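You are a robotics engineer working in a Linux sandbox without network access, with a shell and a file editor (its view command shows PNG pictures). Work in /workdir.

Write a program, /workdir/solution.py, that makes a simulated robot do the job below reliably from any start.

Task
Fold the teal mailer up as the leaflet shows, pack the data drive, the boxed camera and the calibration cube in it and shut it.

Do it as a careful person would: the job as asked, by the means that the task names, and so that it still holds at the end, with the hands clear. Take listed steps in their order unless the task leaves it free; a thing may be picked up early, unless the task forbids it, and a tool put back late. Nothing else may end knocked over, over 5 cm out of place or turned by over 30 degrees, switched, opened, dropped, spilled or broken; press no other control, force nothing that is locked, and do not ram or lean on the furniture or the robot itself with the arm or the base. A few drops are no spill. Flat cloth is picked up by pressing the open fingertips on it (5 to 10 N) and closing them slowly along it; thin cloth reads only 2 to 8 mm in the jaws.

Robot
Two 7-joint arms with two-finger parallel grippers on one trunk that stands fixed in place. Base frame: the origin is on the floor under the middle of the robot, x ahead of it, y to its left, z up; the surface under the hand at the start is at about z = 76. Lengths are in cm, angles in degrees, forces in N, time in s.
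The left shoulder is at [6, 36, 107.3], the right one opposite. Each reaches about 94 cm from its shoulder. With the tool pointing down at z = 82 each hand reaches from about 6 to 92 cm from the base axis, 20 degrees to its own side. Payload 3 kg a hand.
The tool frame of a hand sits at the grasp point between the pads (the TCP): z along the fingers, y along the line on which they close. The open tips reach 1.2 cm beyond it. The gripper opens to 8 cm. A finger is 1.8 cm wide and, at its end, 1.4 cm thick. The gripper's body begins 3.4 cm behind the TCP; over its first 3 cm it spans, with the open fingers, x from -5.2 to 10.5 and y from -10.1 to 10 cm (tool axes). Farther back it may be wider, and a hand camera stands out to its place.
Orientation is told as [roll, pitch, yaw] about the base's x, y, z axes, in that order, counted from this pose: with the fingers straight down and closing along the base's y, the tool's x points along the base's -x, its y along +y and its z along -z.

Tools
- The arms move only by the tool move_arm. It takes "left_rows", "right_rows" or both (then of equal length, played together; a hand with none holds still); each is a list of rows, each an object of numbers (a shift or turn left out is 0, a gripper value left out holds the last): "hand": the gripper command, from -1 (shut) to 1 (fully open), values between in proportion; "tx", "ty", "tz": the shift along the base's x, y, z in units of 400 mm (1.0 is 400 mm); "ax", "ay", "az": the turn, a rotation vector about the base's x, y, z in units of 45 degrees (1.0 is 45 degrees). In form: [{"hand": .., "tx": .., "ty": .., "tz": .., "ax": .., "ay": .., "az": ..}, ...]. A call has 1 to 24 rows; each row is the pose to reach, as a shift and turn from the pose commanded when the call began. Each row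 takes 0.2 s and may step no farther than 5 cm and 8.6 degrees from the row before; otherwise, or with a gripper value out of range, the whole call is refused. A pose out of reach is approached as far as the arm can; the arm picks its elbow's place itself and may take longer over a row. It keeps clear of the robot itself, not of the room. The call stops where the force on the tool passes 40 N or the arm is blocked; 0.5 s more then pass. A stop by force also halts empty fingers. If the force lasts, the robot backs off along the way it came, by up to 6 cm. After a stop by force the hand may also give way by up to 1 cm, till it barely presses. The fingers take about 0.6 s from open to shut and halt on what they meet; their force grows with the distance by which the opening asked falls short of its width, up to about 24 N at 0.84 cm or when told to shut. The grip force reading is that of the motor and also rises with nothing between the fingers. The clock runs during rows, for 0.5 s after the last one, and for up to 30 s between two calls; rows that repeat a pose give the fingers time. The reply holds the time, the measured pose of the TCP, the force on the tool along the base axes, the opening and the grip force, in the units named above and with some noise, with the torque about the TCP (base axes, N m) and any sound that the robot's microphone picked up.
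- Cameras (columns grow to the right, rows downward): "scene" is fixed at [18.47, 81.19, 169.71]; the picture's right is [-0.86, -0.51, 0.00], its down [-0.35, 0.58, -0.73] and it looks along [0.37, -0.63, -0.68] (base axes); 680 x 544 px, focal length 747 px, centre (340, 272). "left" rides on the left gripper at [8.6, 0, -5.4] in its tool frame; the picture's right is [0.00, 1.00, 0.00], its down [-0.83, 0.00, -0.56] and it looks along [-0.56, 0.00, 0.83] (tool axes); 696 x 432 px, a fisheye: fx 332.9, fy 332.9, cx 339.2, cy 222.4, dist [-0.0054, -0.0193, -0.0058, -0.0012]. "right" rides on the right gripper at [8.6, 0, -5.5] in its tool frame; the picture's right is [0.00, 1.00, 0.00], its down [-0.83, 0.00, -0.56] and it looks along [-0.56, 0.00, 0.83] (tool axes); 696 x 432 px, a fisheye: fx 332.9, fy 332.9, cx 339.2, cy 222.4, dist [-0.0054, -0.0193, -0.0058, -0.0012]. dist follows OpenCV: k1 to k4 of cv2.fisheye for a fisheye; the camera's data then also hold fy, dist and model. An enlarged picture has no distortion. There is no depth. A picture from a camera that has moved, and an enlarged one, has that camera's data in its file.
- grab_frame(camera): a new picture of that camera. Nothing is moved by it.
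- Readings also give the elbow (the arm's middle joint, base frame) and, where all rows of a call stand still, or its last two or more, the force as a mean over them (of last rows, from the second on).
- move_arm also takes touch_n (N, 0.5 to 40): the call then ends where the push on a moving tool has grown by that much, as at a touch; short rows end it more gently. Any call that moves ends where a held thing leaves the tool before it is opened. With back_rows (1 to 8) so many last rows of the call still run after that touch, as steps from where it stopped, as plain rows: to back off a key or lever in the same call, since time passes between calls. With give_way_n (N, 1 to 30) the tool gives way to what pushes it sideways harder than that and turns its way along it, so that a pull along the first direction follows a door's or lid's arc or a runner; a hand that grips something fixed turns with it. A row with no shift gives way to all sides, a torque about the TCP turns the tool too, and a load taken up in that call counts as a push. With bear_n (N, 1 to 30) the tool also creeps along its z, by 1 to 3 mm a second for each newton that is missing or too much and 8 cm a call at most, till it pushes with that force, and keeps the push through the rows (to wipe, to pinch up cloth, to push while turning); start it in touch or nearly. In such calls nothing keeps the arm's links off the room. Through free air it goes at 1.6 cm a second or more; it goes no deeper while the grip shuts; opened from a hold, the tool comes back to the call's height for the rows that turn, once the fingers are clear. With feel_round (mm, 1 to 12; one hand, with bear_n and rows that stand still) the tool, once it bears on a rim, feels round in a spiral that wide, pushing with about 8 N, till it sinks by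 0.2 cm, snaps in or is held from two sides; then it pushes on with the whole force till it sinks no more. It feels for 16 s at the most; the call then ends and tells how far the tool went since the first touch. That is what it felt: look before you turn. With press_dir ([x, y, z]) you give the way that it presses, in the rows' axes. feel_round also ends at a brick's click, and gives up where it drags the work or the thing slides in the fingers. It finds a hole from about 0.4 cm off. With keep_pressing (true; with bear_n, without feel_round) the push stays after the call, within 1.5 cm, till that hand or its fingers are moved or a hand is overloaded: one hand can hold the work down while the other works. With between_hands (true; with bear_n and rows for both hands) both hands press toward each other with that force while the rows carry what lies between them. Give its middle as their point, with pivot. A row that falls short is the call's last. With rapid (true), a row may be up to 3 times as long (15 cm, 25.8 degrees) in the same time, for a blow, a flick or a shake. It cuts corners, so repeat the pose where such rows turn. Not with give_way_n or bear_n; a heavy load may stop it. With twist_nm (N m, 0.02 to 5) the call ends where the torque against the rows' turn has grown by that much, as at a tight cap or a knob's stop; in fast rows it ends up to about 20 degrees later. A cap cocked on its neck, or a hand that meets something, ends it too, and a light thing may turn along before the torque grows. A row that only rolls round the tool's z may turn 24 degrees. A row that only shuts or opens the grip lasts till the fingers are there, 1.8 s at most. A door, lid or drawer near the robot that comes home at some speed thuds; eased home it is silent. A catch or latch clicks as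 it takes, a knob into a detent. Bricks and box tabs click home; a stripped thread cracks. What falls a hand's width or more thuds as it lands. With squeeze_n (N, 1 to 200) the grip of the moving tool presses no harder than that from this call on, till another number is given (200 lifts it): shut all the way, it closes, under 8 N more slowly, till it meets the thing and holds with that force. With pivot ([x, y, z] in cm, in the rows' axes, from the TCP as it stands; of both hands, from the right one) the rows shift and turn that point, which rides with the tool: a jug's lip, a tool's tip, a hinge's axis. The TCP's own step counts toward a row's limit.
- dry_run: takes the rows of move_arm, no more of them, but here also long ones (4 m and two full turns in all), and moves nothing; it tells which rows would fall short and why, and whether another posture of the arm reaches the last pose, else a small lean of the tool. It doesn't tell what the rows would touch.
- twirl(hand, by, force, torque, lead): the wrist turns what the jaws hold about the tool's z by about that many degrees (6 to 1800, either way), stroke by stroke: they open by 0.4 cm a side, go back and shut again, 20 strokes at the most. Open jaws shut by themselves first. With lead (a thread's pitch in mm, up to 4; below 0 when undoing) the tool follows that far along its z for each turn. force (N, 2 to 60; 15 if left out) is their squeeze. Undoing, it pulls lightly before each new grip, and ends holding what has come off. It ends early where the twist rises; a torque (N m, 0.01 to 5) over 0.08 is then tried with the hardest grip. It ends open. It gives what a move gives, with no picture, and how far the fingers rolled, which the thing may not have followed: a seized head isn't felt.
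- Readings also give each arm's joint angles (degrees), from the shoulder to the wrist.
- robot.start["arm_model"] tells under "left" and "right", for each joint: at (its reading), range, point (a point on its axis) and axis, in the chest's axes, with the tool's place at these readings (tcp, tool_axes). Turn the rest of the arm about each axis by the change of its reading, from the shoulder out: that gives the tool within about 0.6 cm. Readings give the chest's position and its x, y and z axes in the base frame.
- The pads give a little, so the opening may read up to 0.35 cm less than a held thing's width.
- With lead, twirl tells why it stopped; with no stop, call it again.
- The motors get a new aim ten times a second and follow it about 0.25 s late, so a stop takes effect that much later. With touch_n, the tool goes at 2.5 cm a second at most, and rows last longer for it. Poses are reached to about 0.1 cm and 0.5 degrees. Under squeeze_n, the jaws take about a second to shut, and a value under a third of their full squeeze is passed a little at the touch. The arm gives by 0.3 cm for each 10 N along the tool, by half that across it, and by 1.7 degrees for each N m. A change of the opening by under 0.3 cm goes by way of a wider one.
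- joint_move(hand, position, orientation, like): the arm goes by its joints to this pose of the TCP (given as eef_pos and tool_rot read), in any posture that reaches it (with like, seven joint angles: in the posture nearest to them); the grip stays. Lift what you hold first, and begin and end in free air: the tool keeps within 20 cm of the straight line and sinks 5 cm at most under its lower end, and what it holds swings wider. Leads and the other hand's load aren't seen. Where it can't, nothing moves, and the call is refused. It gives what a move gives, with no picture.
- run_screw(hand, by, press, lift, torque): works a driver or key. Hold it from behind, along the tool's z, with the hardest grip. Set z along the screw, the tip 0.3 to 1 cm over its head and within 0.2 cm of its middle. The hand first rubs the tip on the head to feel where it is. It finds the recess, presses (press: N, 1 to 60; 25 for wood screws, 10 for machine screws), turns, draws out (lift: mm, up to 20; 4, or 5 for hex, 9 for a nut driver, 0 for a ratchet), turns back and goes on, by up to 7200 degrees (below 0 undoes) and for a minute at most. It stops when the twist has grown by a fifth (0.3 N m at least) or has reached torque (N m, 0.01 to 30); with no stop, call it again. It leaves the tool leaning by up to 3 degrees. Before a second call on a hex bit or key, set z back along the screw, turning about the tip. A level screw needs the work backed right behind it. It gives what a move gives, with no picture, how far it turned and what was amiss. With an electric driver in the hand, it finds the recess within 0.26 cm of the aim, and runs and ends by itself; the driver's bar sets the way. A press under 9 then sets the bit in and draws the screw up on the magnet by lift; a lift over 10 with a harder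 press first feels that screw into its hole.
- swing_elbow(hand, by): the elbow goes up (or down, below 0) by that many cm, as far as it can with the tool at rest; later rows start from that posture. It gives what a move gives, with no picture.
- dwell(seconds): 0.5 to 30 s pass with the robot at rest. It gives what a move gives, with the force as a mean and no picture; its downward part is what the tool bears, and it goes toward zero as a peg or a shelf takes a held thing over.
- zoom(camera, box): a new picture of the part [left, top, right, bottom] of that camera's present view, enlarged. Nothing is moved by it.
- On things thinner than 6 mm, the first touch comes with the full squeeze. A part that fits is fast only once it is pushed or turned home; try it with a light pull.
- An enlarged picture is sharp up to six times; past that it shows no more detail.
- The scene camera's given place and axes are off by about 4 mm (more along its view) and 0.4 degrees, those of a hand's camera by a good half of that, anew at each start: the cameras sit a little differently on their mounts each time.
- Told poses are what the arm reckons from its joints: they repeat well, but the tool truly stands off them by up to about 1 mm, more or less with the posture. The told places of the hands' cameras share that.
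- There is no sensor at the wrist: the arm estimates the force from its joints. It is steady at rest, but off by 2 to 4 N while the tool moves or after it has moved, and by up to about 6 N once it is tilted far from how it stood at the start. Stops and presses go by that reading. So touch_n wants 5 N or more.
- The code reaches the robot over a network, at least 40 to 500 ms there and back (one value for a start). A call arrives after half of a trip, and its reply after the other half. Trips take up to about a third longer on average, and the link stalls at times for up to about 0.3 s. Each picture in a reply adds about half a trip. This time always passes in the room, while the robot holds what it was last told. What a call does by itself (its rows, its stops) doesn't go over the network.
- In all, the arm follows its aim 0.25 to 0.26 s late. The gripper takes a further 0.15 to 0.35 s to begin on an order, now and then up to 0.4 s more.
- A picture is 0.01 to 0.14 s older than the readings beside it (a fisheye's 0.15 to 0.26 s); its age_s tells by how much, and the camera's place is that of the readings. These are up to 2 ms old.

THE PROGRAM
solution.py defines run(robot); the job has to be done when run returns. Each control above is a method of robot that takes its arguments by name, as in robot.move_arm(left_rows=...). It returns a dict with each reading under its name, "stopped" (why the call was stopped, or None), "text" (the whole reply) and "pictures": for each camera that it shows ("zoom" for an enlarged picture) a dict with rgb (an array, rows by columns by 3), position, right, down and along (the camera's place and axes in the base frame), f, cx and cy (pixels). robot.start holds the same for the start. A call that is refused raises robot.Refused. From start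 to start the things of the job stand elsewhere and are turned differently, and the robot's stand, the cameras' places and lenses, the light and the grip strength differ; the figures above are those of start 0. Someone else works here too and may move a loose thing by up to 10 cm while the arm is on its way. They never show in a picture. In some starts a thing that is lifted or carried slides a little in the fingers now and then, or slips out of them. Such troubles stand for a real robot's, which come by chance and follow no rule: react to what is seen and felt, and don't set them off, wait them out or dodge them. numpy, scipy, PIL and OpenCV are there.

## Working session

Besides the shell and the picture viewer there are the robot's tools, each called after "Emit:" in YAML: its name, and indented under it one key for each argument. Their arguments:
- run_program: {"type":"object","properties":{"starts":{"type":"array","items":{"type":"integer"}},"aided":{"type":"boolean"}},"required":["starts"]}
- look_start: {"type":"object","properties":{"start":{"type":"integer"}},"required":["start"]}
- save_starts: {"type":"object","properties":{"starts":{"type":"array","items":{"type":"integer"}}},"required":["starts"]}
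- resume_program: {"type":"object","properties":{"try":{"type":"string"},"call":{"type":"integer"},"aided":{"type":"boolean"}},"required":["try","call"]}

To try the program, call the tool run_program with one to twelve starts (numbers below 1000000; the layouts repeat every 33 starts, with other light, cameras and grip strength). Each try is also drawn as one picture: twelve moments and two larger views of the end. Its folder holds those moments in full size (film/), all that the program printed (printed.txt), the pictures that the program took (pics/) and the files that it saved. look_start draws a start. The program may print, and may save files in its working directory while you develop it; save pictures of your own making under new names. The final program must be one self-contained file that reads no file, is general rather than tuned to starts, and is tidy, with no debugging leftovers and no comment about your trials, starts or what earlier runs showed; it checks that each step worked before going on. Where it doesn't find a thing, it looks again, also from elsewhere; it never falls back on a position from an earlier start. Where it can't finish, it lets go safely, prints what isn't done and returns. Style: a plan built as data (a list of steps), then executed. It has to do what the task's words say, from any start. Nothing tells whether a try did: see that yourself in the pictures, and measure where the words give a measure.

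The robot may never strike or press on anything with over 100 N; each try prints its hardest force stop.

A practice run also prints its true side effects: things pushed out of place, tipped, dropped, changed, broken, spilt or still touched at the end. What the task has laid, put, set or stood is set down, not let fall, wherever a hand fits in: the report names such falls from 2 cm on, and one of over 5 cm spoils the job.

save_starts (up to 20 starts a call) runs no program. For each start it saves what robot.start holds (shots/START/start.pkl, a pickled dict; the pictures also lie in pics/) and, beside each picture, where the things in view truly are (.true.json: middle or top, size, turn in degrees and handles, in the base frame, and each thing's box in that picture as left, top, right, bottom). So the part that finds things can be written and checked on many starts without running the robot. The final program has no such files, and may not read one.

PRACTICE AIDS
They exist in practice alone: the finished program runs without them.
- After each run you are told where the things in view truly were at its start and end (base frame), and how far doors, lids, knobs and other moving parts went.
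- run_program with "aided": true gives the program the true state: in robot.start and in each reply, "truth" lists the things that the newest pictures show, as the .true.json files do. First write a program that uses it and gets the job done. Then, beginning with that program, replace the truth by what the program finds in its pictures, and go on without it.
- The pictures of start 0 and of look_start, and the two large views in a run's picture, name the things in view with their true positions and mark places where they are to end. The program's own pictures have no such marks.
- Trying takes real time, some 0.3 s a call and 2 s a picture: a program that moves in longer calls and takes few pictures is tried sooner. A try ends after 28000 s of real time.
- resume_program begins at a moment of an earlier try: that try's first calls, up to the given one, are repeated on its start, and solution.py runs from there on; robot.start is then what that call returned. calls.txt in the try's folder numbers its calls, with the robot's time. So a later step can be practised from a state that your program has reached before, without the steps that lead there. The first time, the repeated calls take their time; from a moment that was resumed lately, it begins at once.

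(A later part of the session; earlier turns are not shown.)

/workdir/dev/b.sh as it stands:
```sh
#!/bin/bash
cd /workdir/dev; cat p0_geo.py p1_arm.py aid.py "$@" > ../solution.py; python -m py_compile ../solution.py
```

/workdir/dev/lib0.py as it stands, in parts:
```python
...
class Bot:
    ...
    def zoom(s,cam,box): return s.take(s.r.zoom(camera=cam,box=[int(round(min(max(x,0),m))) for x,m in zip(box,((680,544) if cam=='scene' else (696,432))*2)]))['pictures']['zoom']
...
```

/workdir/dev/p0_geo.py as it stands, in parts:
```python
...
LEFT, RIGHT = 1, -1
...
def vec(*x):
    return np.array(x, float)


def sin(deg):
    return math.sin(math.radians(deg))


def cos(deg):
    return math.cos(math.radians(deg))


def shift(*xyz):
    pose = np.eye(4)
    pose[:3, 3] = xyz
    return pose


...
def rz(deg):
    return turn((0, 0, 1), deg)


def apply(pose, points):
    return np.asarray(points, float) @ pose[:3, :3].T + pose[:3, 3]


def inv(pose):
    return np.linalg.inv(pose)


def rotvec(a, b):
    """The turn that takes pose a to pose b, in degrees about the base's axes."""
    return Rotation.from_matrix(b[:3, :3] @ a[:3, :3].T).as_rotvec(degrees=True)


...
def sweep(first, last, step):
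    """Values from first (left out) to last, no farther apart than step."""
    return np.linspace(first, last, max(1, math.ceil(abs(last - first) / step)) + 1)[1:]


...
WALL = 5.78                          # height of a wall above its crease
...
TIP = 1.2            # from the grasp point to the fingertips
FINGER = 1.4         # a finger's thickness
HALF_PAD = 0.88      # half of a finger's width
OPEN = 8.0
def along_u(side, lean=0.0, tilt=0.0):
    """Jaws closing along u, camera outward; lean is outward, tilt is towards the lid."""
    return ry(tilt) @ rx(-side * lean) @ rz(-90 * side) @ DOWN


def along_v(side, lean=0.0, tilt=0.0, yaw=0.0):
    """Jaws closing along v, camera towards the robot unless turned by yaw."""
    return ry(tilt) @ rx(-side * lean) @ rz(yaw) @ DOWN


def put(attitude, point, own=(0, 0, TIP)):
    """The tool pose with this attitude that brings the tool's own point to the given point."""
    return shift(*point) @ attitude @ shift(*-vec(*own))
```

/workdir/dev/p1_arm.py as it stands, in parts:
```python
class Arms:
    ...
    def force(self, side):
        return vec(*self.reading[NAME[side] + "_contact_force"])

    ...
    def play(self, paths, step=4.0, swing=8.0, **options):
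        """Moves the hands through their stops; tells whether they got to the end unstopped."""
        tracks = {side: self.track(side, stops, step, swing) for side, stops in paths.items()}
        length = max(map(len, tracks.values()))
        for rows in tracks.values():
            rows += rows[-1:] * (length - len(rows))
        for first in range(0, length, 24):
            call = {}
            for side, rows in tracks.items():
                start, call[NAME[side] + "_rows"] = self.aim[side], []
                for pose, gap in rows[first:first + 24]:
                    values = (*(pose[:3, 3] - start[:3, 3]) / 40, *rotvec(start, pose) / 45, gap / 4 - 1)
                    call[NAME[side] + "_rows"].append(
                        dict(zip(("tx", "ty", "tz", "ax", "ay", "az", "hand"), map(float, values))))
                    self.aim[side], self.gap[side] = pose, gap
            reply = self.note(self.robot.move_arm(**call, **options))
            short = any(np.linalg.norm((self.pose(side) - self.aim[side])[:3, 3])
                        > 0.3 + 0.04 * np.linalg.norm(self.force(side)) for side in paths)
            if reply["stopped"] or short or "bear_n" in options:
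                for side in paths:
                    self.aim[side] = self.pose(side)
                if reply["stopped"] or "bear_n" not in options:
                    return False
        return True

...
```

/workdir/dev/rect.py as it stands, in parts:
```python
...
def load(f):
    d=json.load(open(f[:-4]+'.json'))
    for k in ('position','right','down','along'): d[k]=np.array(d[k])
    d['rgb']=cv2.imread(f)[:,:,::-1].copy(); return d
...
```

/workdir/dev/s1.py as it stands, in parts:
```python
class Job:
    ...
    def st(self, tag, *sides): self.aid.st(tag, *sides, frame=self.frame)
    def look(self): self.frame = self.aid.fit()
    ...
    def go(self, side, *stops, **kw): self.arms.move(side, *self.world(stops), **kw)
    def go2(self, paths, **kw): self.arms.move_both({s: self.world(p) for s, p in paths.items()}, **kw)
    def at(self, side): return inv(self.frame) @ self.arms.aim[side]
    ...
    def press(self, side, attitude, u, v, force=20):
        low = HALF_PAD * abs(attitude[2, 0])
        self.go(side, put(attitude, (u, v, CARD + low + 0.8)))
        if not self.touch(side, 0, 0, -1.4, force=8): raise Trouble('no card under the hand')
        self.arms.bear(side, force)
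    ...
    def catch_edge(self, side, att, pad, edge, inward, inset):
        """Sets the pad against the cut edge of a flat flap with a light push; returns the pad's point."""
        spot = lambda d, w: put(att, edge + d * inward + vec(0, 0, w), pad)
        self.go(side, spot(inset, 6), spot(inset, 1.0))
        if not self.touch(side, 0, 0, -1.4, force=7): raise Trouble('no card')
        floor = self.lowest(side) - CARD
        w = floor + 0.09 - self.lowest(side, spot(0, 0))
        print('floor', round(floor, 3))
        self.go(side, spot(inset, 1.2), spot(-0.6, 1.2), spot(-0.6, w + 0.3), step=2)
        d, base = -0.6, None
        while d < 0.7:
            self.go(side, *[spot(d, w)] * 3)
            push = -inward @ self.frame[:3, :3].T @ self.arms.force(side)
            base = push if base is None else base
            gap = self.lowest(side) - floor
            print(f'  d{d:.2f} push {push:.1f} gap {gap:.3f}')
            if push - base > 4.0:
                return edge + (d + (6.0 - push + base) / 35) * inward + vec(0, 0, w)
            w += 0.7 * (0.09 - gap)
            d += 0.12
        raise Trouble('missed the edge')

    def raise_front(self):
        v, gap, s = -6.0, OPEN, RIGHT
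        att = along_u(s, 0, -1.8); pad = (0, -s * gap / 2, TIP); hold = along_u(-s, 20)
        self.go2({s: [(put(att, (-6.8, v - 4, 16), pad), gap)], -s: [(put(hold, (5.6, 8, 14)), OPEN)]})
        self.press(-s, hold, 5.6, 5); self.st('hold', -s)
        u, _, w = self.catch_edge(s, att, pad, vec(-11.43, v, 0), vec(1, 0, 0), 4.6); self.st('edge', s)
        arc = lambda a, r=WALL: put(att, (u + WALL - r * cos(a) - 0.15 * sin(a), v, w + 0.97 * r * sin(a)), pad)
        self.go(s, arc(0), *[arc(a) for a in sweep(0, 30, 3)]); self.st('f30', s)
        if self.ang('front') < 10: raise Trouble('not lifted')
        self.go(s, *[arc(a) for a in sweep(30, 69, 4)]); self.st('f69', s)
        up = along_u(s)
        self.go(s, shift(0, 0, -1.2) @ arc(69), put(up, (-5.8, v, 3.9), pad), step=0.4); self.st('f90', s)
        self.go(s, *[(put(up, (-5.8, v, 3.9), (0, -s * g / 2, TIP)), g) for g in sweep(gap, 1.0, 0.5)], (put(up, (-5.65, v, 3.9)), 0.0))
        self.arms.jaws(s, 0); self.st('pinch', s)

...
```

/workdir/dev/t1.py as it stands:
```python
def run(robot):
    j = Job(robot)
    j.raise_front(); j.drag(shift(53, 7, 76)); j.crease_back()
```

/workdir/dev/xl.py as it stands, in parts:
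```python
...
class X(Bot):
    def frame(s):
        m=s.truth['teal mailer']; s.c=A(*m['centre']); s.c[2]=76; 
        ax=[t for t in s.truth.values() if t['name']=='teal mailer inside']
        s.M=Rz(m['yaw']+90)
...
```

Emit:
run_program:
  starts: [0]
  aided: true

```text
start 0: the program crashed; ended at 29 s after 17 calls; force stops 0; side effects: mailer is still touched; mailer back is still touched; picture: runs/020_start0/film.png
truly, at the start (base frame, cm): teal mailer middle [54.8, 1.2, 76.1], turned -105.0 degrees; data drive middle [54.7, -36.3, 77.3], turned -25.0 degrees; teal mailer inside top [55.1, 1.1, 76.3], turned -105.0 degrees; boxed camera middle [57.4, -29.3, 77.7], turned -18.0 degrees; calibration cube middle [52.2, -42.8, 77.8], turned -9.0 degrees; teal mailer left outer wall middle [58.0, 13.0, 76.1], turned to -0.0 degrees (shut 90.0, open 0.0); teal mailer left back ear middle [65.9, 10.0, 76.1], turned to 0.0 degrees (shut 90.0, open 0.0); teal mailer left wall top middle [58.9, 16.1, 76.1], turned to 0.0 degrees (shut 90.0, open 0.0); teal mailer left inner wall middle [59.7, 19.2, 76.1], turned to 0.0 degrees (shut 90.0, open 0.0); teal mailer left front ear middle [49.7, 14.5, 76.1], turned to -0.0 degrees (shut 90.0, open 0.0); teal mailer back wall middle [63.0, -1.1, 76.1], turned to -0.0 degrees (shut 90.0, open 0.0); teal mailer left lid wing middle [73.9, 6.6, 76.1], turned to 0.0 degrees (shut 90.0, open 0.0); teal mailer front wall middle [46.5, 3.5, 76.1], turned to 0.0 degrees (shut 90.0, open 0.0); teal mailer lid middle [71.1, -3.3, 76.1], turned to -0.0 degrees (shut 90.0, open 0.0); post tray middle [54.7, -36.3, 76.6], turned -21.0 degrees; teal mailer right back ear middle [59.8, -12.1, 76.1],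 turned to 0.0 degrees (shut 90.0, open 0.0)
truly, at the end (base frame, cm): teal mailer middle [55.0, 1.1, 76.1], turned -105.0 degrees; data drive middle [54.7, -36.3, 77.3], turned -25.0 degrees; teal mailer inside top [55.4, 1.0, 76.3], turned -105.0 degrees; boxed camera middle [57.4, -29.3, 77.7], turned -18.0 degrees; teal mailer back wall middle [63.3, -1.1, 76.1], turned to -0.0 degrees (shut 90.0, open 0.0); teal mailer left back ear middle [66.1, 10.0, 76.2], turned to 0.1 degrees (shut 90.0, open 0.0); teal mailer right front ear middle [43.9, -7.8, 76.2], turned to -0.0 degrees (shut 90.0, open 0.0); teal mailer front wall middle [46.8, 3.3, 76.2], turned to 1.2 degrees (shut 90.0, open 0.0); teal mailer left outer wall middle [58.2, 12.9, 76.1], turned to 0.0 degrees (shut 90.0, open 0.0); teal mailer right outer wall middle [51.8, -10.7, 76.2], turned to -0.0 degrees (shut 90.0, open 0.0); teal mailer left wall top middle [59.0, 16.1, 76.2], turned to -0.0 degrees (shut 90.0, open 0.0); teal mailer right wall top middle [51.0, -13.8, 76.2], turned to -0.0 degrees (shut 90.0, open 0.0); teal mailer left lid wing middle [74.1, 6.7, 76.2], turned to 0.1 degrees (shut 90.0, open 0.0); teal mailer lid middle [71.4, -3.3, 76.1], turned to 0.0 degrees (shut 90.0, open 0.0); teal mailer left inner wall middle [59.8, 19.1, 76.2], turned to -0.0 degrees (shut 90.0, open 0.0); teal mailer right inner wall middle [50.1, -16.9, 76.2], turned to -0.0 degrees (shut 90.0, open 0.0)
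truly, parts that move: teal mailer left outer wall turns from 90 (shut) to 0 (open) degrees: -0 at the start, -0 to -0 on the way, 0 at the end; teal mailer left back ear turns from 90 (shut) to 0 (open) degrees: 0 at the start, 0 to 0.1 on the way, 0.1 at the end; teal mailer left wall top turns from 90 (shut) to 0 (open) degrees: 0 at the start, 0 to 0 on the way, -0 at the end; teal mailer left inner wall turns from 90 (shut) to 0 (open) degrees: 0 at the start, 0 to 0 on the way, -0 at the end; teal mailer left front ear turns from 90 (shut) to 0 (open) degrees: -0 at the start, -0 to -0 on the way, 0 at the end; teal mailer back wall turns from 90 (shut) to 0 (open) degrees: -0 at the start, -0 to -0 on the way, -0 at the end; teal mailer left lid wing turns from 90 (shut) to 0 (open) degrees: 0 at the start, 0 to 0.1 on the way, 0.1 at the end; teal mailer front wall turns from 90 (shut) to 0 (open) degrees: 0 at the start, 0 to 1.2 on the way, 1.2 at the end
hold L[5.67 5.41 1.7 ] F[-6. -1. 21.] g8.0 |  | d0.01,0.00,-0.0
floor 0.019
  d-0.60 push 0.8 gap 0.080
  d-0.48 push 0.8 gap 0.080
  d-0.36 push 0.7 gap 0.000
  d-0.24 push 0.4 gap 0.110
  d-0.12 push 0.8 gap 0.130
  d0.00 push 1.7 gap 0.050
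  d0.12 push 3.6 gap 0.078
  d0.24 push 4.7 gap 0.068
  d0.36 push 5.4 gap 0.067
edge R[-7.24 -6.    1.45] F[-5.  0.  0.] g8.0 |  | d0.21,-0.04,0.3
f30 R[-6.3  -6.01  4.36] F[-1. -0. -1.] g8.0 | F=1 | d0.24,-0.04,0.5
Traceback (most recent call last):
  File "solution.py", line 382, in run
    j.raise_front(); j.drag(shift(53, 7, 76)); j.crease_back()
    ~~~~~~~~~~~~~^^
  File "solution.py", line 353, in raise_front
    if self.ang('front') < 10: raise Trouble('not lifted')
                               ^^^^^^^^^^^^^^^^^^^^^^^^^^^
<run_path>.Trouble: not lifted
```

```bash
cd /workdir/dev; python - <<'E'
import pickle
from p0_geo import *
np.set_printoptions(precision=3,suppress=True)
S=pickle.load(open('../runs/020_start0/snaps.pkl','rb'))
F0=S[0][1]
for tag,F,ang,h,_ in S: print(tag,(inv(F0)@h[1][0])[:3,3],rotvec(S[0][3][1][0],h[1][0]),(inv(F0)@F)[:3,3])
E
cat ../runs/020_start0/calls.txt | tr '\n' ';'; head -30 ../runs/008_start0/printed.txt
```

```text
hold [5.655 5.406 1.7  ] [0. 0. 0.] [-0.  0.  0.]
edge [5.815 5.43  1.71 ] [-0.025 -0.091  0.334] [ 0.195 -0.044  0.   ]
f30 [5.837 5.425 1.71 ] [-0.025 -0.091  0.434] [ 0.229 -0.039  0.   ]
1 3.5 s move_arm;2 5.1 s move_arm;3 7.0 s move_arm;4 8.4 s move_arm;5 10.2 s move_arm;6 11.9 s move_arm;7 13.7 s move_arm;8 15.1 s move_arm;9 16.4 s move_arm;10 17.8 s move_arm;11 19.2 s move_arm;12 20.6 s move_arm;13 22.0 s move_arm;14 23.4 s move_arm;15 24.8 s move_arm;16 26.2 s move_arm;17 29.1 s move_arm;p [ -8.46 -15.5    1.27] F [-0.5 -1.1  0.8] g 0.0 |  [0.  0.  0.2] y-105 t0
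p [ -8.42 -15.45   1.26] F [-0.6 -1.   0.3] g 0.0 |  [0.  0.  0.2] y-105 t0
p [ -8.47 -15.33   1.25] F [-0.9 -1.1 -0.5] g 0.0 |  [0.  0.  0.2] y-105 t0
p [ -8.41 -15.25   1.29] F [-0.9 -1.1 -0.6] g 0.0 |  [0.  0.  0.2] y-105 t0
p [ -8.43 -15.17   1.3 ] F [-0.4 -2.9 -0.4] g 0.0 |  [0.  0.  0.2] y-105 t0
p [ -8.44 -15.16   1.3 ] F [ 0.5 -5.6  0.1] g 0.0 |  [0.  0.  0.2] y-105 t0
p [ -8.44 -15.16   1.31] F [ 1.  -9.4  1. ] g 0.0 |  [0.  0.  0.2] y-105 t0
30 [ -8.43 -14.49   3.89] F [ 0.2 -8.8  2.8] g 0.0 | RFe=30 [0.  0.  0.2] y-105 t0
55 [ -8.44 -12.94   5.62] F [-2.3 -6.8  6.8] g 0.0 | RFe=55 [0.  0.  0.2] y-105 t0
90 [-8.41 -9.67  6.56] F [-7.4 -0.6 25.2] g 0.0 | RFe=94 [0.  0.  0.2] y-105 t0
back1 [ -8.43 -10.83   6.48] F [-6.5 -3.6 26.6] g 0.0 | RFe=80 [0.  0.  0.2] y-105 t0
back2 [ -8.42 -12.07   6.06] F [-5.7 -7.3 19.3] g 0.0 | RFe=66 [0.  0.  0.2] y-105 t0
back4 [ -8.28 -14.49   5.36] F [-0.7  0.3 -0.2] g 0.0 | RFe=47 [0.  0.  0.2] y-105 t0
10s [ -8.27 -14.49   5.35] F [-0.9  0.6 -0.1] g 0.0 | RFe=47 [0.  0.  0.2] y-105 t0
to 105 [-8.37 -8.44  6.41] F [-6.6  3.8 25.1] g 0.0 | RFe=105 [0.  0.  0.2] y-105 t0
rel [ -8.34 -13.07   5.52] F [-1.9 -2.8  7.2] g 0.0 | RFe=51 [0.  0.  0.2] y-105 t0
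to 120 [-8.28 -7.24  6.22] F [-4.6  8.4 27.9] g 0.0 | RFe=112 [0.  0.  0.2] y-105 t0
rel [ -8.31 -13.     5.36] F [-0.1  1.5  0.7] g 0.0 | RFe=47 [0.  0.  0.2] y-105 t0
to 140 [-8.33 -6.93  4.08] F [-0.2 -1.6  0.7] g 0.0 | RFe=47 [0.  0.  0.2] y-105 t0
rel [ -8.33 -13.03   5.35] F [0.5 0.9 0. ] g 0.0 | RFe=47 [ 0.  -0.1  0.2] y-105 t0
to 160 [-8.34 -6.16  2.89] F [-0.4 -0.7  0.4] g 0.0 | RFe=47 [ 0.  -0.1  0.2] y-105 t0
rel [ -8.34 -13.04   5.37] F [0.4 0.5 0.3] g 0.0 | RFe=47 [ 0.  -0.1  0.2] y-105 t0
to 175 [-8.31 -5.91  1.82] F [ 0.5 -0.6  1.3] g 0.0 | RFe=47 [ 0.  -0.1  0.2] y-105 t0
rel [ -8.31 -13.     5.37] F [-1.3  1.2  0. ] g 0.0 | RFe=47 [ 0.  -0.1  0.2] y-105 t0
20s [ -8.31 -13.01   5.36] F [-0.8  0.7  0.2] g 0.0 | RFe=47 [ 0.  -0.1  0.2] y-105 t0
pic [ -8.31 -13.01   5.36] F [-0.8  0.7  0.2] g 0.0 | RFe=47 [ 0.  -0.1  0.2] y-105 t0
```

```bash
cd /workdir/dev; python - <<'E'
s=open('s1.py').read()
s=s.replace("self.press(-s, hold, 5.6, 5)","self.press(-s, hold, 5.6, 5, 28)")
s=s.replace("if push - base > 4.0:","if push - base > 7.5:").replace("(6.0 - push + base) / 35","(9.5 - push + base) / 20").replace("while d < 0.7:","while d < 1.2:").replace("d += 0.12","d += 0.17")
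s=s.replace("w += 0.7 * (0.09 - gap)","w += 0.3 * (0.09 - gap)").replace("d, base = -0.6, None","d, base = -0.45, None")
s=s.replace("self.go(s, arc(0), *[arc(a) for a in sweep(0, 30, 3)])","self.go(s, arc(0), *[arc(a) for a in sweep(0, 30, 4)])")
open('s1.py','w').write(s)
E
./b.sh s1.py t1.py
```

```text
(no output)
```

Emit:
run_program:
  starts: [0]
  aided: true

```text
start 0: the program crashed; ended at 26 s after 14 calls; force stops 0; side effects: mailer is still touched; mailer back is still touched; picture: runs/021_start0/film.png
truly, at the start (base frame, cm): teal mailer middle [54.8, 1.2, 76.1], turned -105.0 degrees; data drive middle [54.7, -36.3, 77.3], turned -25.0 degrees; teal mailer inside top [55.1, 1.1, 76.3], turned -105.0 degrees; boxed camera middle [57.4, -29.3, 77.7], turned -18.0 degrees; calibration cube middle [52.2, -42.8, 77.8], turned -9.0 degrees; teal mailer left outer wall middle [58.0, 13.0, 76.1], turned to -0.0 degrees (shut 90.0, open 0.0); teal mailer left back ear middle [65.9, 10.0, 76.1], turned to 0.0 degrees (shut 90.0, open 0.0); teal mailer left wall top middle [58.9, 16.1, 76.1], turned to 0.0 degrees (shut 90.0, open 0.0); teal mailer left inner wall middle [59.7, 19.2, 76.1], turned to 0.0 degrees (shut 90.0, open 0.0); teal mailer left front ear middle [49.7, 14.5, 76.1], turned to -0.0 degrees (shut 90.0, open 0.0); teal mailer back wall middle [63.0, -1.1, 76.1], turned to -0.0 degrees (shut 90.0, open 0.0); teal mailer left lid wing middle [73.9, 6.6, 76.1], turned to 0.0 degrees (shut 90.0, open 0.0); teal mailer front wall middle [46.5, 3.5, 76.1], turned to 0.0 degrees (shut 90.0, open 0.0); teal mailer lid middle [71.1, -3.3, 76.1], turned to -0.0 degrees (shut 90.0, open 0.0); post tray middle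 [54.7, -36.3, 76.6], turned -21.0 degrees; teal mailer right back ear middle [59.8, -12.1, 76.1], turned to 0.0 degrees (shut 90.0, open 0.0)
truly, at the end (base frame, cm): teal mailer middle [55.0, 1.1, 76.1], turned -105.0 degrees; data drive middle [54.7, -36.3, 77.3], turned -25.0 degrees; teal mailer inside top [55.4, 1.0, 76.3], turned -105.0 degrees; boxed camera middle [57.4, -29.3, 77.7], turned -18.0 degrees; teal mailer back wall middle [63.3, -1.1, 76.1], turned to -0.0 degrees (shut 90.0, open 0.0); teal mailer left back ear middle [66.1, 10.0, 76.2], turned to 0.1 degrees (shut 90.0, open 0.0); teal mailer right front ear middle [43.9, -7.8, 76.2], turned to 0.0 degrees (shut 90.0, open 0.0); teal mailer front wall middle [46.8, 3.3, 76.2], turned to 0.5 degrees (shut 90.0, open 0.0); teal mailer left outer wall middle [58.2, 12.9, 76.1], turned to 0.0 degrees (shut 90.0, open 0.0); teal mailer right outer wall middle [51.8, -10.7, 76.2], turned to 0.0 degrees (shut 90.0, open 0.0); teal mailer left wall top middle [59.0, 16.1, 76.2], turned to -0.0 degrees (shut 90.0, open 0.0); teal mailer right wall top middle [51.0, -13.8, 76.2], turned to -0.0 degrees (shut 90.0, open 0.0); teal mailer left lid wing middle [74.1, 6.6, 76.2], turned to 0.1 degrees (shut 90.0, open 0.0); teal mailer lid middle [71.4, -3.3, 76.1], turned to 0.0 degrees (shut 90.0, open 0.0); teal mailer left inner wall middle [59.9, 19.1, 76.2], turned to -0.0 degrees (shut 90.0, open 0.0); teal mailer right inner wall middle [50.1, -16.9, 76.2], turned to -0.0 degrees (shut 90.0, open 0.0)
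truly, parts that move: teal mailer left outer wall turns from 90 (shut) to 0 (open) degrees: -0 at the start, -0 to -0 on the way, 0 at the end; teal mailer left back ear turns from 90 (shut) to 0 (open) degrees: 0 at the start, 0 to 0.1 on the way, 0.1 at the end; teal mailer left wall top turns from 90 (shut) to 0 (open) degrees: 0 at the start, 0 to 0 on the way, -0 at the end; teal mailer left inner wall turns from 90 (shut) to 0 (open) degrees: 0 at the start, 0 to 0 on the way, -0 at the end; teal mailer left front ear turns from 90 (shut) to 0 (open) degrees: -0 at the start, -0 to -0 on the way, 0 at the end; teal mailer back wall turns from 90 (shut) to 0 (open) degrees: -0 at the start, -0 to -0 on the way, -0 at the end; teal mailer left lid wing turns from 90 (shut) to 0 (open) degrees: 0 at the start, 0 to 0.1 on the way, 0.1 at the end; teal mailer front wall turns from 90 (shut) to 0 (open) degrees: 0 at the start, 0 to 0.5 on the way, 0.5 at the end
hold L[5.67 5.41 1.69] F[-9. -0. 27.] g8.0 |  | d0.01,0.00,-0.0
floor 0.028
  d-0.45 push 0.7 gap -0.009
  d-0.28 push 0.6 gap 0.021
  d-0.11 push 0.4 gap 0.021
  d0.06 push 3.9 gap 0.001
  d0.23 push 5.6 gap 0.008
  d0.40 push 8.4 gap 0.006
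edge R[-7.25 -6.08  1.4 ] F[-8. -3.  2.] g8.0 |  | d0.20,-0.03,0.3
f30 R[-6.22 -6.05  4.27] F[-1.  0. -1.] g8.0 |  | d0.26,-0.03,0.5
Traceback (most recent call last):
  File "solution.py", line 382, in run
    j.raise_front(); j.drag(shift(53, 7, 76)); j.crease_back()
    ~~~~~~~~~~~~~^^
  File "solution.py", line 353, in raise_front
    if self.ang('front') < 10: raise Trouble('not lifted')
                               ^^^^^^^^^^^^^^^^^^^^^^^^^^^
<run_path>.Trouble: not lifted
```

```bash
cd /workdir/dev; tr '\n' ';' < ../runs/021_start0/calls.txt; cat > t2.py <<'E'
def run(robot):
    j = Job(robot); a = j.arms; s = RIGHT
    p = shift(0.35,0,0) @ j.at(s)
    r = robot.grab_frame(camera='right'); r = robot.zoom(camera='right', box=[380,150,600,370])
    for k in range(9):
        j.go(s, *[shift(0,0,0.05*k) @ p]*3); j.st(f'u{k} {j.ang("front")}', s)
    r = robot.zoom(camera='right', box=[100,150,320,370])
E
./b.sh s1.py t2.py
```

```text
1 3.5 s move_arm;2 5.1 s move_arm;3 7.0 s move_arm;4 8.4 s move_arm;5 10.2 s move_arm;6 12.0 s move_arm;7 14.5 s move_arm;8 15.9 s move_arm;9 17.3 s move_arm;10 18.7 s move_arm;11 20.1 s move_arm;12 21.6 s move_arm;13 23.0 s move_arm;14 25.6 s move_arm;
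```

Emit:
resume_program:
  try: "021_start0"
  call: 13
  aided: true

```text
start 0: the program ran to its end; ended at 37 s after 12 calls; force stops 0; side effects: mailer is still touched; mailer front is still touched; mailer back is still touched; picture: runs/022_start0/film.png
truly, at the start (base frame, cm): teal mailer middle [54.8, 1.2, 76.1], turned -105.0 degrees; data drive middle [54.7, -36.3, 77.3], turned -25.0 degrees; teal mailer inside top [55.1, 1.1, 76.3], turned -105.0 degrees; boxed camera middle [57.4, -29.3, 77.7], turned -18.0 degrees; calibration cube middle [52.2, -42.8, 77.8], turned -9.0 degrees; teal mailer left outer wall middle [58.0, 13.0, 76.1], turned to -0.0 degrees (shut 90.0, open 0.0); teal mailer left back ear middle [65.9, 10.0, 76.1], turned to 0.0 degrees (shut 90.0, open 0.0); teal mailer left wall top middle [58.9, 16.1, 76.1], turned to 0.0 degrees (shut 90.0, open 0.0); teal mailer left inner wall middle [59.7, 19.2, 76.1], turned to 0.0 degrees (shut 90.0, open 0.0); teal mailer left front ear middle [49.7, 14.5, 76.1], turned to -0.0 degrees (shut 90.0, open 0.0); teal mailer back wall middle [63.0, -1.1, 76.1], turned to -0.0 degrees (shut 90.0, open 0.0); teal mailer left lid wing middle [73.9, 6.6, 76.1], turned to 0.0 degrees (shut 90.0, open 0.0); teal mailer front wall middle [46.5, 3.5, 76.1], turned to 0.0 degrees (shut 90.0, open 0.0); teal mailer lid middle [71.1, -3.3, 76.1], turned to -0.0 degrees (shut 90.0, open 0.0); post tray middle [54.7, -36.3, 76.6], turned -21.0 degrees; teal mailer right back ear middle [59.8, -12.1, 76.1], turned to 0.0 degrees (shut 90.0, open 0.0)
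truly, at the end (base frame, cm): teal mailer middle [55.2, 1.1, 76.1], turned -105.0 degrees; data drive middle [54.7, -36.3, 77.3], turned -25.0 degrees; teal mailer inside top [55.6, 1.0, 76.3], turned -105.0 degrees; boxed camera middle [57.4, -29.3, 77.7], turned -18.0 degrees; teal mailer right front ear middle [44.1, -7.9, 76.3], turned to 0.0 degrees (shut 90.0, open 0.0); teal mailer front wall middle [46.9, 3.3, 76.3], turned to 2.5 degrees (shut 90.0, open 0.0); teal mailer back wall middle [63.5, -1.1, 76.1], turned to -0.0 degrees (shut 90.0, open 0.0); teal mailer left back ear middle [66.2, 10.0, 76.2], turned to 0.1 degrees (shut 90.0, open 0.0); teal mailer left outer wall middle [58.3, 12.9, 76.2], turned to 0.0 degrees (shut 90.0, open 0.0); teal mailer right outer wall middle [52.0, -10.8, 76.2], turned to 0.0 degrees (shut 90.0, open 0.0); teal mailer left wall top middle [59.1, 16.1, 76.2], turned to -0.0 degrees (shut 90.0, open 0.0); teal mailer right wall top middle [51.2, -13.9, 76.2], turned to 0.0 degrees (shut 90.0, open 0.0); teal mailer left lid wing middle [74.3, 6.7, 76.2], turned to 0.1 degrees (shut 90.0, open 0.0); teal mailer lid middle [71.6, -3.2, 76.2], turned to 0.0 degrees (shut 90.0, open 0.0); teal mailer left inner wall middle [59.9, 19.1, 76.2], turned to -0.0 degrees (shut 90.0, open 0.0); teal mailer right inner wall middle [50.4, -17.0, 76.2], turned to 0.0 degrees (shut 90.0, open 0.0)
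truly, parts that move: teal mailer left outer wall turns from 90 (shut) to 0 (open) degrees: -0 at the start, -0 to -0 on the way, 0 at the end; teal mailer left back ear turns from 90 (shut) to 0 (open) degrees: 0 at the start, 0 to 0.1 on the way, 0.1 at the end; teal mailer left wall top turns from 90 (shut) to 0 (open) degrees: 0 at the start, 0 to 0 on the way, -0 at the end; teal mailer left inner wall turns from 90 (shut) to 0 (open) degrees: 0 at the start, 0 to 0 on the way, -0 at the end; teal mailer left front ear turns from 90 (shut) to 0 (open) degrees: -0 at the start, -0 to -0 on the way, 0 at the end; teal mailer back wall turns from 90 (shut) to 0 (open) degrees: -0 at the start, -0 to -0 on the way, -0 at the end; teal mailer left lid wing turns from 90 (shut) to 0 (open) degrees: 0 at the start, 0 to 0.1 on the way, 0.1 at the end; teal mailer front wall turns from 90 (shut) to 0 (open) degrees: 0 at the start, 0 to 2.5 on the way, 2.5 at the end
u0 0.0 R[-7.3  -6.04  1.41] F[-11.  -4.   2.] g8.0 |  | d0.14,0.03,0.3
u1 0.2 R[-7.26 -6.06  1.42] F[-9. -4. -1.] g8.0 |  | d0.18,0.03,0.4
u2 0.2 R[-7.25 -6.05  1.42] F[-9. -4. -1.] g8.0 |  | d0.19,0.03,0.4
u3 1.0 R[-7.21 -6.04  1.5 ] F[-9. -4. -2.] g8.0 | F=1 | d0.20,0.03,0.4
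u4 1.0 R[-7.21 -6.05  1.51] F[-9. -4. -2.] g8.0 | F=1 | d0.20,0.03,0.4
u5 1.8 R[-7.21 -6.06  1.57] F[-9. -4. -2.] g8.0 | F=2 | d0.20,0.03,0.4
u6 1.8 R[-7.2  -6.06  1.57] F[-9. -4. -2.] g8.0 | F=2 | d0.20,0.03,0.4
u7 2.5 R[-7.18 -6.06  1.66] F[-9. -4. -2.] g8.0 | F=2 | d0.21,0.04,0.4
u8 2.5 R[-7.18 -6.06  1.66] F[-9. -4. -2.] g8.0 | F=2 | d0.21,0.04,0.4
```

```bash
cd /workdir/dev; cat > t2.py <<'E'
def run(robot):
    j = Job(robot); a = j.arms; s = RIGHT
    p = shift(0.35,0,0) @ j.at(s)
    for t in (2,4,6,8,10,12,14,17,20,25,30):
        j.go(s, *[shift(WALL*(1-cos(t))-0.15*sin(t),0,WALL*sin(t)) @ p]*2); j.st(f'u{t} {j.ang("front")} {a.force(s)[2]}', s)
E
./b.sh s1.py t2.py
```

```text
(no output)
```

Emit:
resume_program:
  try: "021_start0"
  call: 13
  aided: true

```text
start 0: the program crashed; ended at 29 s after 5 calls; force stops 0; side effects: mailer is still touched; mailer back is still touched; picture: runs/023_start0/film.png
truly, at the start (base frame, cm): teal mailer middle [54.8, 1.2, 76.1], turned -105.0 degrees; data drive middle [54.7, -36.3, 77.3], turned -25.0 degrees; teal mailer inside top [55.1, 1.1, 76.3], turned -105.0 degrees; boxed camera middle [57.4, -29.3, 77.7], turned -18.0 degrees; calibration cube middle [52.2, -42.8, 77.8], turned -9.0 degrees; teal mailer left outer wall middle [58.0, 13.0, 76.1], turned to -0.0 degrees (shut 90.0, open 0.0); teal mailer left back ear middle [65.9, 10.0, 76.1], turned to 0.0 degrees (shut 90.0, open 0.0); teal mailer left wall top middle [58.9, 16.1, 76.1], turned to 0.0 degrees (shut 90.0, open 0.0); teal mailer left inner wall middle [59.7, 19.2, 76.1], turned to 0.0 degrees (shut 90.0, open 0.0); teal mailer left front ear middle [49.7, 14.5, 76.1], turned to -0.0 degrees (shut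 90.0, open 0.0); teal mailer back wall middle [63.0, -1.1, 76.1], turned to -0.0 degrees (shut 90.0, open 0.0); teal mailer left lid wing middle [73.9, 6.6, 76.1], turned to 0.0 degrees (shut 90.0, open 0.0); teal mailer front wall middle [46.5, 3.5, 76.1], turned to 0.0 degrees (shut 90.0, open 0.0); teal mailer lid middle [71.1, -3.3, 76.1], turned to -0.0 degrees (shut 90.0, open 0.0); post tray middle [54.7, -36.3, 76.6], turned -21.0 degrees; teal mailer right back ear middle [59.8, -12.1, 76.1], turned to 0.0 degrees (shut 90.0, open 0.0)
truly, at the end (base frame, cm): teal mailer middle [55.2, 1.1, 76.1], turned -105.0 degrees; teal mailer inside top [55.6, 1.0, 76.3], turned -105.0 degrees; boxed camera middle [57.4, -29.3, 77.7], turned -18.0 degrees; calibration cube middle [52.2, -42.8, 77.8], turned -9.0 degrees; teal mailer right front ear middle [44.1, -7.9, 76.2], turned to 0.0 degrees (shut 90.0, open 0.0); teal mailer back wall middle [63.5, -1.1, 76.1], turned to -0.0 degrees (shut 90.0, open 0.0); teal mailer front wall middle [46.9, 3.2, 76.2], turned to 0.4 degrees (shut 90.0, open 0.0); teal mailer left back ear middle [66.2, 10.0, 76.2], turned to 0.1 degrees (shut 90.0, open 0.0); teal mailer left outer wall middle [58.3, 12.9, 76.1], turned to 0.0 degrees (shut 90.0, open 0.0); teal mailer right outer wall middle [52.1, -10.8, 76.2], turned to 0.0 degrees (shut 90.0, open 0.0); teal mailer left wall top middle [59.1, 16.1, 76.2], turned to -0.0 degrees (shut 90.0, open 0.0); teal mailer right wall top middle [51.2, -13.9, 76.2], turned to -0.0 degrees (shut 90.0, open 0.0); teal mailer left lid wing middle [74.3, 6.7, 76.2], turned to 0.1 degrees (shut 90.0, open 0.0); teal mailer lid middle [71.6, -3.2, 76.1], turned to 0.0 degrees (shut 90.0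, open 0.0); teal mailer left inner wall middle [59.9, 19.1, 76.2], turned to -0.0 degrees (shut 90.0, open 0.0); teal mailer right inner wall middle [50.4, -17.0, 76.2], turned to -0.0 degrees (shut 90.0, open 0.0)
truly, parts that move: teal mailer left outer wall turns from 90 (shut) to 0 (open) degrees: -0 at the start, -0 to -0 on the way, 0 at the end; teal mailer left back ear turns from 90 (shut) to 0 (open) degrees: 0 at the start, 0 to 0.1 on the way, 0.1 at the end; teal mailer left wall top turns from 90 (shut) to 0 (open) degrees: 0 at the start, 0 to 0 on the way, -0 at the end; teal mailer left inner wall turns from 90 (shut) to 0 (open) degrees: 0 at the start, 0 to 0 on the way, -0 at the end; teal mailer left front ear turns from 90 (shut) to 0 (open) degrees: -0 at the start, -0 to -0 on the way, -0 at the end; teal mailer back wall turns from 90 (shut) to 0 (open) degrees: -0 at the start, -0 to -0 on the way, -0 at the end; teal mailer left lid wing turns from 90 (shut) to 0 (open) degrees: 0 at the start, 0 to 0.1 on the way, 0.1 at the end; teal mailer front wall turns from 90 (shut) to 0 (open) degrees: 0 at the start, 0 to 4.8 on the way, 0.4 at the end
u2 1.0 -0.2 R[-7.26 -6.06  1.49] F[-10.  -3.  -0.] g8.0 | F=1 | d0.15,0.03,0.3
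u4 3.0 -1.9 R[-7.23 -6.05  1.71] F[-10.  -4.  -2.] g8.0 | F=3 | d0.17,0.03,0.3
u6 4.8 -2.2 R[-7.22 -6.02  1.9 ] F[-8. -3. -2.] g8.0 | F=5 | d0.17,0.03,0.3
u8 0.4 -0.6 R[-6.84 -5.92  2.29] F[ 0. -1. -1.] g8.0 |  | d0.21,0.02,0.4
Traceback (most recent call last):
  File "solution.py", line 384, in run
    j.go(s, *[shift(WALL*(1-cos(t))-0.15*sin(t),0,WALL*sin(t)) @ p]*2); j.st(f'u{t} {j.ang("front")} {a.force(s)[2]}', s)
    ~~~~^^^^^^^^^^^^^^^^^^^^^^^^^^^^^^^^^^^^^^^^^^^^^^^^^^^^^^^^^^^^^^
  File "solution.py", line 303, in go
    def go(self, side, *stops, **kw): self.arms.move(side, *self.world(stops), **kw)
                                      ~~~~~~~~~~~~~~^^^^^^^^^^^^^^^^^^^^^^^^^^^^^^^^
  File "solution.py", line 219, in move
    self.move_both({side: stops}, **options)
    ~~~~~~~~~~~~~~^^^^^^^^^^^^^^^^^^^^^^^^^^
  File "solution.py", line 223, in move_both
    raise Trouble("an arm did not get where it was sent: " + (self.reading["stopped"] or self.reading["text"][-400:]))
<run_path>.Trouble: an arm did not get where it was sent: 4]
right_contact_force: [-0.2, -0.6, -1.1]
right_wrist_torque: [0.0, -0.27, 0.08]
right_grip_width: 8.01
right_grip_force: 0.0
right_joint angles: [28.8, 27.5, 8.8, 130.9, -15.7, 21.6, -23.2]
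right_elbow: [24.49, -24.4, 131.6]
right joints allow a turn about the tool's z of: [200.0, -220.0]
chest position: [-0.06, 0.01, 107.31]
chest axes: [[1.0, 0.0, 0.0006], [0.0, 1.0, 0.0], [-0.0006, 0.0, 1.0]]
```

```bash
cd /workdir/dev; sed -i 's/> 0.3 + 0.04 \* np.linalg.norm/> 0.8 + 0.04 * np.linalg.norm/' p1_arm.py; cat > t2.py <<'E'
def run(robot):
    j = Job(robot); a = j.arms; s = RIGHT
    p = shift(0.9,0,0) @ j.at(s)
    for t in (0,4,6,8,10,12,14,17,20,25,30):
        j.go(s, *[shift(WALL*(1-cos(t))-0.15*sin(t),0,WALL*sin(t)) @ p]*2); j.st(f'u{t} {j.ang("front")} {a.force(s)[2]}', s, -s)
        if t>5 and j.ang('front')<2: break
E
./b.sh s1.py t2.py
```

```text
(no output)
```

Emit:
resume_program:
  try: "021_start0"
  call: 13
  aided: true

```text
start 0: the program crashed; ended at 24 s after 1 calls; force stops 1, the hardest at 40 N; side effects: mailer is still touched; mailer back is still touched; picture: runs/024_start0/film.png
truly, at the start (base frame, cm): teal mailer middle [54.8, 1.2, 76.1], turned -105.0 degrees; data drive middle [54.7, -36.3, 77.3], turned -25.0 degrees; teal mailer inside top [55.1, 1.1, 76.3], turned -105.0 degrees; boxed camera middle [57.4, -29.3, 77.7], turned -18.0 degrees; calibration cube middle [52.2, -42.8, 77.8], turned -9.0 degrees; teal mailer left outer wall middle [58.0, 13.0, 76.1], turned to -0.0 degrees (shut 90.0, open 0.0); teal mailer left back ear middle [65.9, 10.0, 76.1], turned to 0.0 degrees (shut 90.0, open 0.0); teal mailer left wall top middle [58.9, 16.1, 76.1], turned to 0.0 degrees (shut 90.0, open 0.0); teal mailer left inner wall middle [59.7, 19.2, 76.1], turned to 0.0 degrees (shut 90.0, open 0.0); teal mailer left front ear middle [49.7, 14.5, 76.1], turned to -0.0 degrees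 (shut 90.0, open 0.0); teal mailer back wall middle [63.0, -1.1, 76.1], turned to -0.0 degrees (shut 90.0, open 0.0); teal mailer left lid wing middle [73.9, 6.6, 76.1], turned to 0.0 degrees (shut 90.0, open 0.0); teal mailer front wall middle [46.5, 3.5, 76.1], turned to 0.0 degrees (shut 90.0, open 0.0); teal mailer lid middle [71.1, -3.3, 76.1], turned to -0.0 degrees (shut 90.0, open 0.0); post tray middle [54.7, -36.3, 76.6], turned -21.0 degrees; teal mailer right back ear middle [59.8, -12.1, 76.1], turned to 0.0 degrees (shut 90.0, open 0.0)
truly, at the end (base frame, cm): teal mailer middle [55.5, 1.1, 76.1], turned -104.0 degrees; teal mailer inside top [55.9, 1.0, 76.3], turned -104.0 degrees; boxed camera middle [57.4, -29.3, 77.7], turned -18.0 degrees; calibration cube middle [52.2, -42.8, 77.8], turned -9.0 degrees; teal mailer right front ear middle [44.6, -8.1, 76.2], turned to 0.0 degrees (shut 90.0, open 0.0); teal mailer front wall middle [47.3, 3.1, 76.2], turned to 0.1 degrees (shut 90.0, open 0.0); teal mailer back wall middle [63.9, -1.0, 76.1], turned to -0.0 degrees (shut 90.0, open 0.0); teal mailer left back ear middle [66.5, 10.2, 76.2], turned to 0.1 degrees (shut 90.0, open 0.0); teal mailer left outer wall middle [58.5, 13.0, 76.2], turned to 0.0 degrees (shut 90.0, open 0.0); teal mailer right outer wall middle [52.6, -10.8, 76.2], turned to 0.1 degrees (shut 90.0, open 0.0); teal mailer left wall top middle [59.3, 16.1, 76.2], turned to -0.0 degrees (shut 90.0, open 0.0); teal mailer right wall top middle [51.8, -14.0, 76.2], turned to -0.0 degrees (shut 90.0, open 0.0); teal mailer left lid wing middle [74.6, 7.0, 76.2], turned to 0.1 degrees (shut 90.0, open 0.0); teal mailer lid middle [72.0, -3.0, 76.2], turned to 0.1 degrees (shut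 90.0, open 0.0); teal mailer left inner wall middle [60.0, 19.2, 76.2], turned to -0.0 degrees (shut 90.0, open 0.0); teal mailer right inner wall middle [51.1, -17.0, 76.2], turned to -0.0 degrees (shut 90.0, open 0.0)
truly, parts that move: teal mailer left outer wall turns from 90 (shut) to 0 (open) degrees: -0 at the start, -0 to -0 on the way, 0 at the end; teal mailer left back ear turns from 90 (shut) to 0 (open) degrees: 0 at the start, 0 to 0.1 on the way, 0.1 at the end; teal mailer left wall top turns from 90 (shut) to 0 (open) degrees: 0 at the start, 0 to 0 on the way, -0 at the end; teal mailer left inner wall turns from 90 (shut) to 0 (open) degrees: 0 at the start, 0 to 0 on the way, -0 at the end; teal mailer left front ear turns from 90 (shut) to 0 (open) degrees: -0 at the start, -0 to -0 on the way, -0 at the end; teal mailer back wall turns from 90 (shut) to 0 (open) degrees: -0 at the start, -0 to -0 on the way, -0 at the end; teal mailer left lid wing turns from 90 (shut) to 0 (open) degrees: 0 at the start, 0 to 0.1 on the way, 0.1 at the end; teal mailer front wall turns from 90 (shut) to 0 (open) degrees: 0 at the start, 0 to 0.1 on the way, 0.1 at the end
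STOP stopped in row 2 (left hand): the force on the tool passed its limit at 40 N (the readings are from after the stop); the commanded pose is now the measured one
Traceback (most recent call last):
  File "solution.py", line 384, in run
    j.go(s, *[shift(WALL*(1-cos(t))-0.15*sin(t),0,WALL*sin(t)) @ p]*2); j.st(f'u{t} {j.ang("front")} {a.force(s)[2]}', s, -s)
    ~~~~^^^^^^^^^^^^^^^^^^^^^^^^^^^^^^^^^^^^^^^^^^^^^^^^^^^^^^^^^^^^^^
  File "solution.py", line 303, in go
    def go(self, side, *stops, **kw): self.arms.move(side, *self.world(stops), **kw)
                                      ~~~~~~~~~~~~~~^^^^^^^^^^^^^^^^^^^^^^^^^^^^^^^^
  File "solution.py", line 219, in move
    self.move_both({side: stops}, **options)
    ~~~~~~~~~~~~~~^^^^^^^^^^^^^^^^^^^^^^^^^^
  File "solution.py", line 223, in move_both
    raise Trouble("an arm did not get where it was sent: " + (self.reading["stopped"] or self.reading["text"][-400:]))
<run_path>.Trouble: an arm did not get where it was sent: stopped in row 2 (left hand): the force on the tool passed its limit at 40 N (the readings are from after the stop); the commanded pose is now the measured one
```

```bash
cd /workdir/dev; sed -i "s/            print(f'  d{d:.2f} push {push:.1f} gap {gap:.3f}')/            self.info = f'd{d:.2f} push {push:.1f} gap {gap:.3f}'/; /print('floor'/d" s1.py; cat > t2.py <<'E'
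def run(robot):
    j = Job(robot); a = j.arms; s = RIGHT; v = -6
    hold = along_u(-s, 20)
    j.go2({s: [(put(along_u(s), (-10, v - 4, 16)), 0.0)], -s: [(put(hold, (5.6, 8, 14)), OPEN)]})
    j.press(-s, hold, 5.6, 5, 20)
    for name, att, pad, gap in (('outer', along_u(s), (0, s*FINGER, TIP), 0.0), ('corner', rz(-25)@along_u(s), (HALF_PAD, s*FINGER, TIP), 0.0), ('side', along_v(s), (-HALF_PAD, 0, TIP), 0.0), ('pad', along_u(s,0,-1.8), (0,-s*4,TIP), 8.0)):
        if name=='corner': pad = max([(x, s*FINGER, TIP) for x in (HALF_PAD,-HALF_PAD)], key=lambda p: apply(att,p)[0])
        j.go(s, (put(att, (-11, v-1.5, 5), pad), gap)); j.look()
        u,_,w = j.catch_edge(s, att, pad, vec(-11.43, v-1.5, 0), vec(1,0,0), 2.0 if gap==0 else 1); out=[]
        for t in (0,4,7,9,11,0):
            j.go(s, *[put(att,(u+WALL*(1-cos(t))-0.15*sin(t),v-1.5,w+WALL*sin(t)),pad)]*2); f=j.frame[:3,:3].T@a.force(s)
            out.append(f'{t}:{j.ang("front")} ({f[0]:.1f},{f[2]:.1f})')
            if t>5 and j.ang('front')<2: break
        print(name, j.info, *out, 'hold', a.force(-s))
        j.go(s, shift(-1,0,0)@j.at(s), shift(-1,0,4)@j.at(s))
E
./b.sh s1.py t2.py
```

```text
(no output)
```

Emit:
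run_program:
  starts: [0]
  aided: true

```text
start 0: the program crashed; ended at 29 s after 18 calls; force stops 1, the hardest at 40 N; side effects: mailer is still touched; mailer front is still touched; mailer back is still touched; picture: runs/025_start0/film.png
truly, at the start (base frame, cm): teal mailer middle [54.8, 1.2, 76.1], turned -105.0 degrees; data drive middle [54.7, -36.3, 77.3], turned -25.0 degrees; teal mailer inside top [55.1, 1.1, 76.3], turned -105.0 degrees; boxed camera middle [57.4, -29.3, 77.7], turned -18.0 degrees; calibration cube middle [52.2, -42.8, 77.8], turned -9.0 degrees; teal mailer left outer wall middle [58.0, 13.0, 76.1], turned to -0.0 degrees (shut 90.0, open 0.0); teal mailer left back ear middle [65.9, 10.0, 76.1], turned to 0.0 degrees (shut 90.0, open 0.0); teal mailer left wall top middle [58.9, 16.1, 76.1], turned to 0.0 degrees (shut 90.0, open 0.0); teal mailer left inner wall middle [59.7, 19.2, 76.1], turned to 0.0 degrees (shut 90.0, open 0.0); teal mailer left front ear middle [49.7, 14.5, 76.1], turned to -0.0 degrees (shut 90.0, open 0.0); teal mailer back wall middle [63.0, -1.1, 76.1], turned to -0.0 degrees (shut 90.0, open 0.0); teal mailer left lid wing middle [73.9, 6.6, 76.1], turned to 0.0 degrees (shut 90.0, open 0.0); teal mailer front wall middle [46.5, 3.5, 76.1], turned to 0.0 degrees (shut 90.0, open 0.0); teal mailer lid middle [71.1, -3.3, 76.1], turned to -0.0 degrees (shut 90.0, open 0.0); post tray middle [54.7, -36.3, 76.6], turned -21.0 degrees; teal mailer right back ear middle [59.8, -12.1, 76.1], turned to 0.0 degrees (shut 90.0, open 0.0)
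truly, at the end (base frame, cm): teal mailer middle [55.6, 1.1, 76.1], turned -104.0 degrees; data drive middle [54.7, -36.3, 77.3], turned -25.0 degrees; teal mailer inside top [56.0, 1.0, 76.3], turned -104.0 degrees; boxed camera middle [57.4, -29.3, 77.7], turned -18.0 degrees; teal mailer right front ear middle [44.7, -8.1, 76.2], turned to 0.0 degrees (shut 90.0, open 0.0); teal mailer back wall middle [63.9, -0.9, 76.1], turned to -0.0 degrees (shut 90.0, open 0.0); teal mailer left back ear middle [66.5, 10.3, 76.2], turned to 0.1 degrees (shut 90.0, open 0.0); teal mailer front wall middle [47.3, 3.1, 76.2], turned to 0.1 degrees (shut 90.0, open 0.0); teal mailer left outer wall middle [58.4, 13.0, 76.2], turned to 0.0 degrees (shut 90.0, open 0.0); teal mailer left wall top middle [59.2, 16.2, 76.2], turned to -0.0 degrees (shut 90.0, open 0.0); teal mailer lid middle [72.1, -2.9, 76.1], turned to 0.0 degrees (shut 90.0, open 0.0); teal mailer left lid wing middle [74.6, 7.2, 76.2], turned to 0.1 degrees (shut 90.0, open 0.0); teal mailer right outer wall middle [52.7, -10.8, 76.2], turned to 0.0 degrees (shut 90.0, open 0.0); teal mailer left inner wall middle [59.9, 19.3, 76.2], turned to -0.0 degrees (shut 90.0, open 0.0); teal mailer left front ear middle [50.1, 14.2, 76.2], turned to 0.0 degrees (shut 90.0, open 0.0); teal mailer right wall top middle [52.0, -13.9, 76.2], turned to -0.0 degrees (shut 90.0, open 0.0)
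truly, parts that move: teal mailer left outer wall turns from 90 (shut) to 0 (open) degrees: -0 at the start, -0 to -0 on the way, 0 at the end; teal mailer left back ear turns from 90 (shut) to 0 (open) degrees: 0 at the start, 0 to 0.1 on the way, 0.1 at the end; teal mailer left wall top turns from 90 (shut) to 0 (open) degrees: 0 at the start, 0 to 0 on the way, -0 at the end; teal mailer left inner wall turns from 90 (shut) to 0 (open) degrees: 0 at the start, 0 to 0 on the way, -0 at the end; teal mailer left front ear turns from 90 (shut) to 0 (open) degrees: -0 at the start, -0 to -0 on the way, 0 at the end; teal mailer back wall turns from 90 (shut) to 0 (open) degrees: -0 at the start, -0 to -0 on the way, -0 at the end; teal mailer left lid wing turns from 90 (shut) to 0 (open) degrees: 0 at the start, 0 to 0.1 on the way, 0.1 at the end; teal mailer front wall turns from 90 (shut) to 0 (open) degrees: 0 at the start, 0 to 0.1 on the way, 0.1 at the end
STOP stopped in row 5 (right hand): the force on the tool passed its limit at 40 N (the readings are from after the stop); the commanded pose is now the measured one
Traceback (most recent call last):
  File "solution.py", line 387, in run
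    u,_,w = j.catch_edge(s, att, pad, vec(-11.43, v-1.5, 0), vec(1,0,0), 2.0 if gap==0 else 1); out=[]
            ~~~~~~~~~~~~^^^^^^^^^^^^^^^^^^^^^^^^^^^^^^^^^^^^^^^^^^^^^^^^^^^^^^^^^^^^^^^^^^^^^^
  File "solution.py", line 342, in catch_edge
    raise Trouble('missed the edge')
<run_path>.Trouble: missed the edge
```

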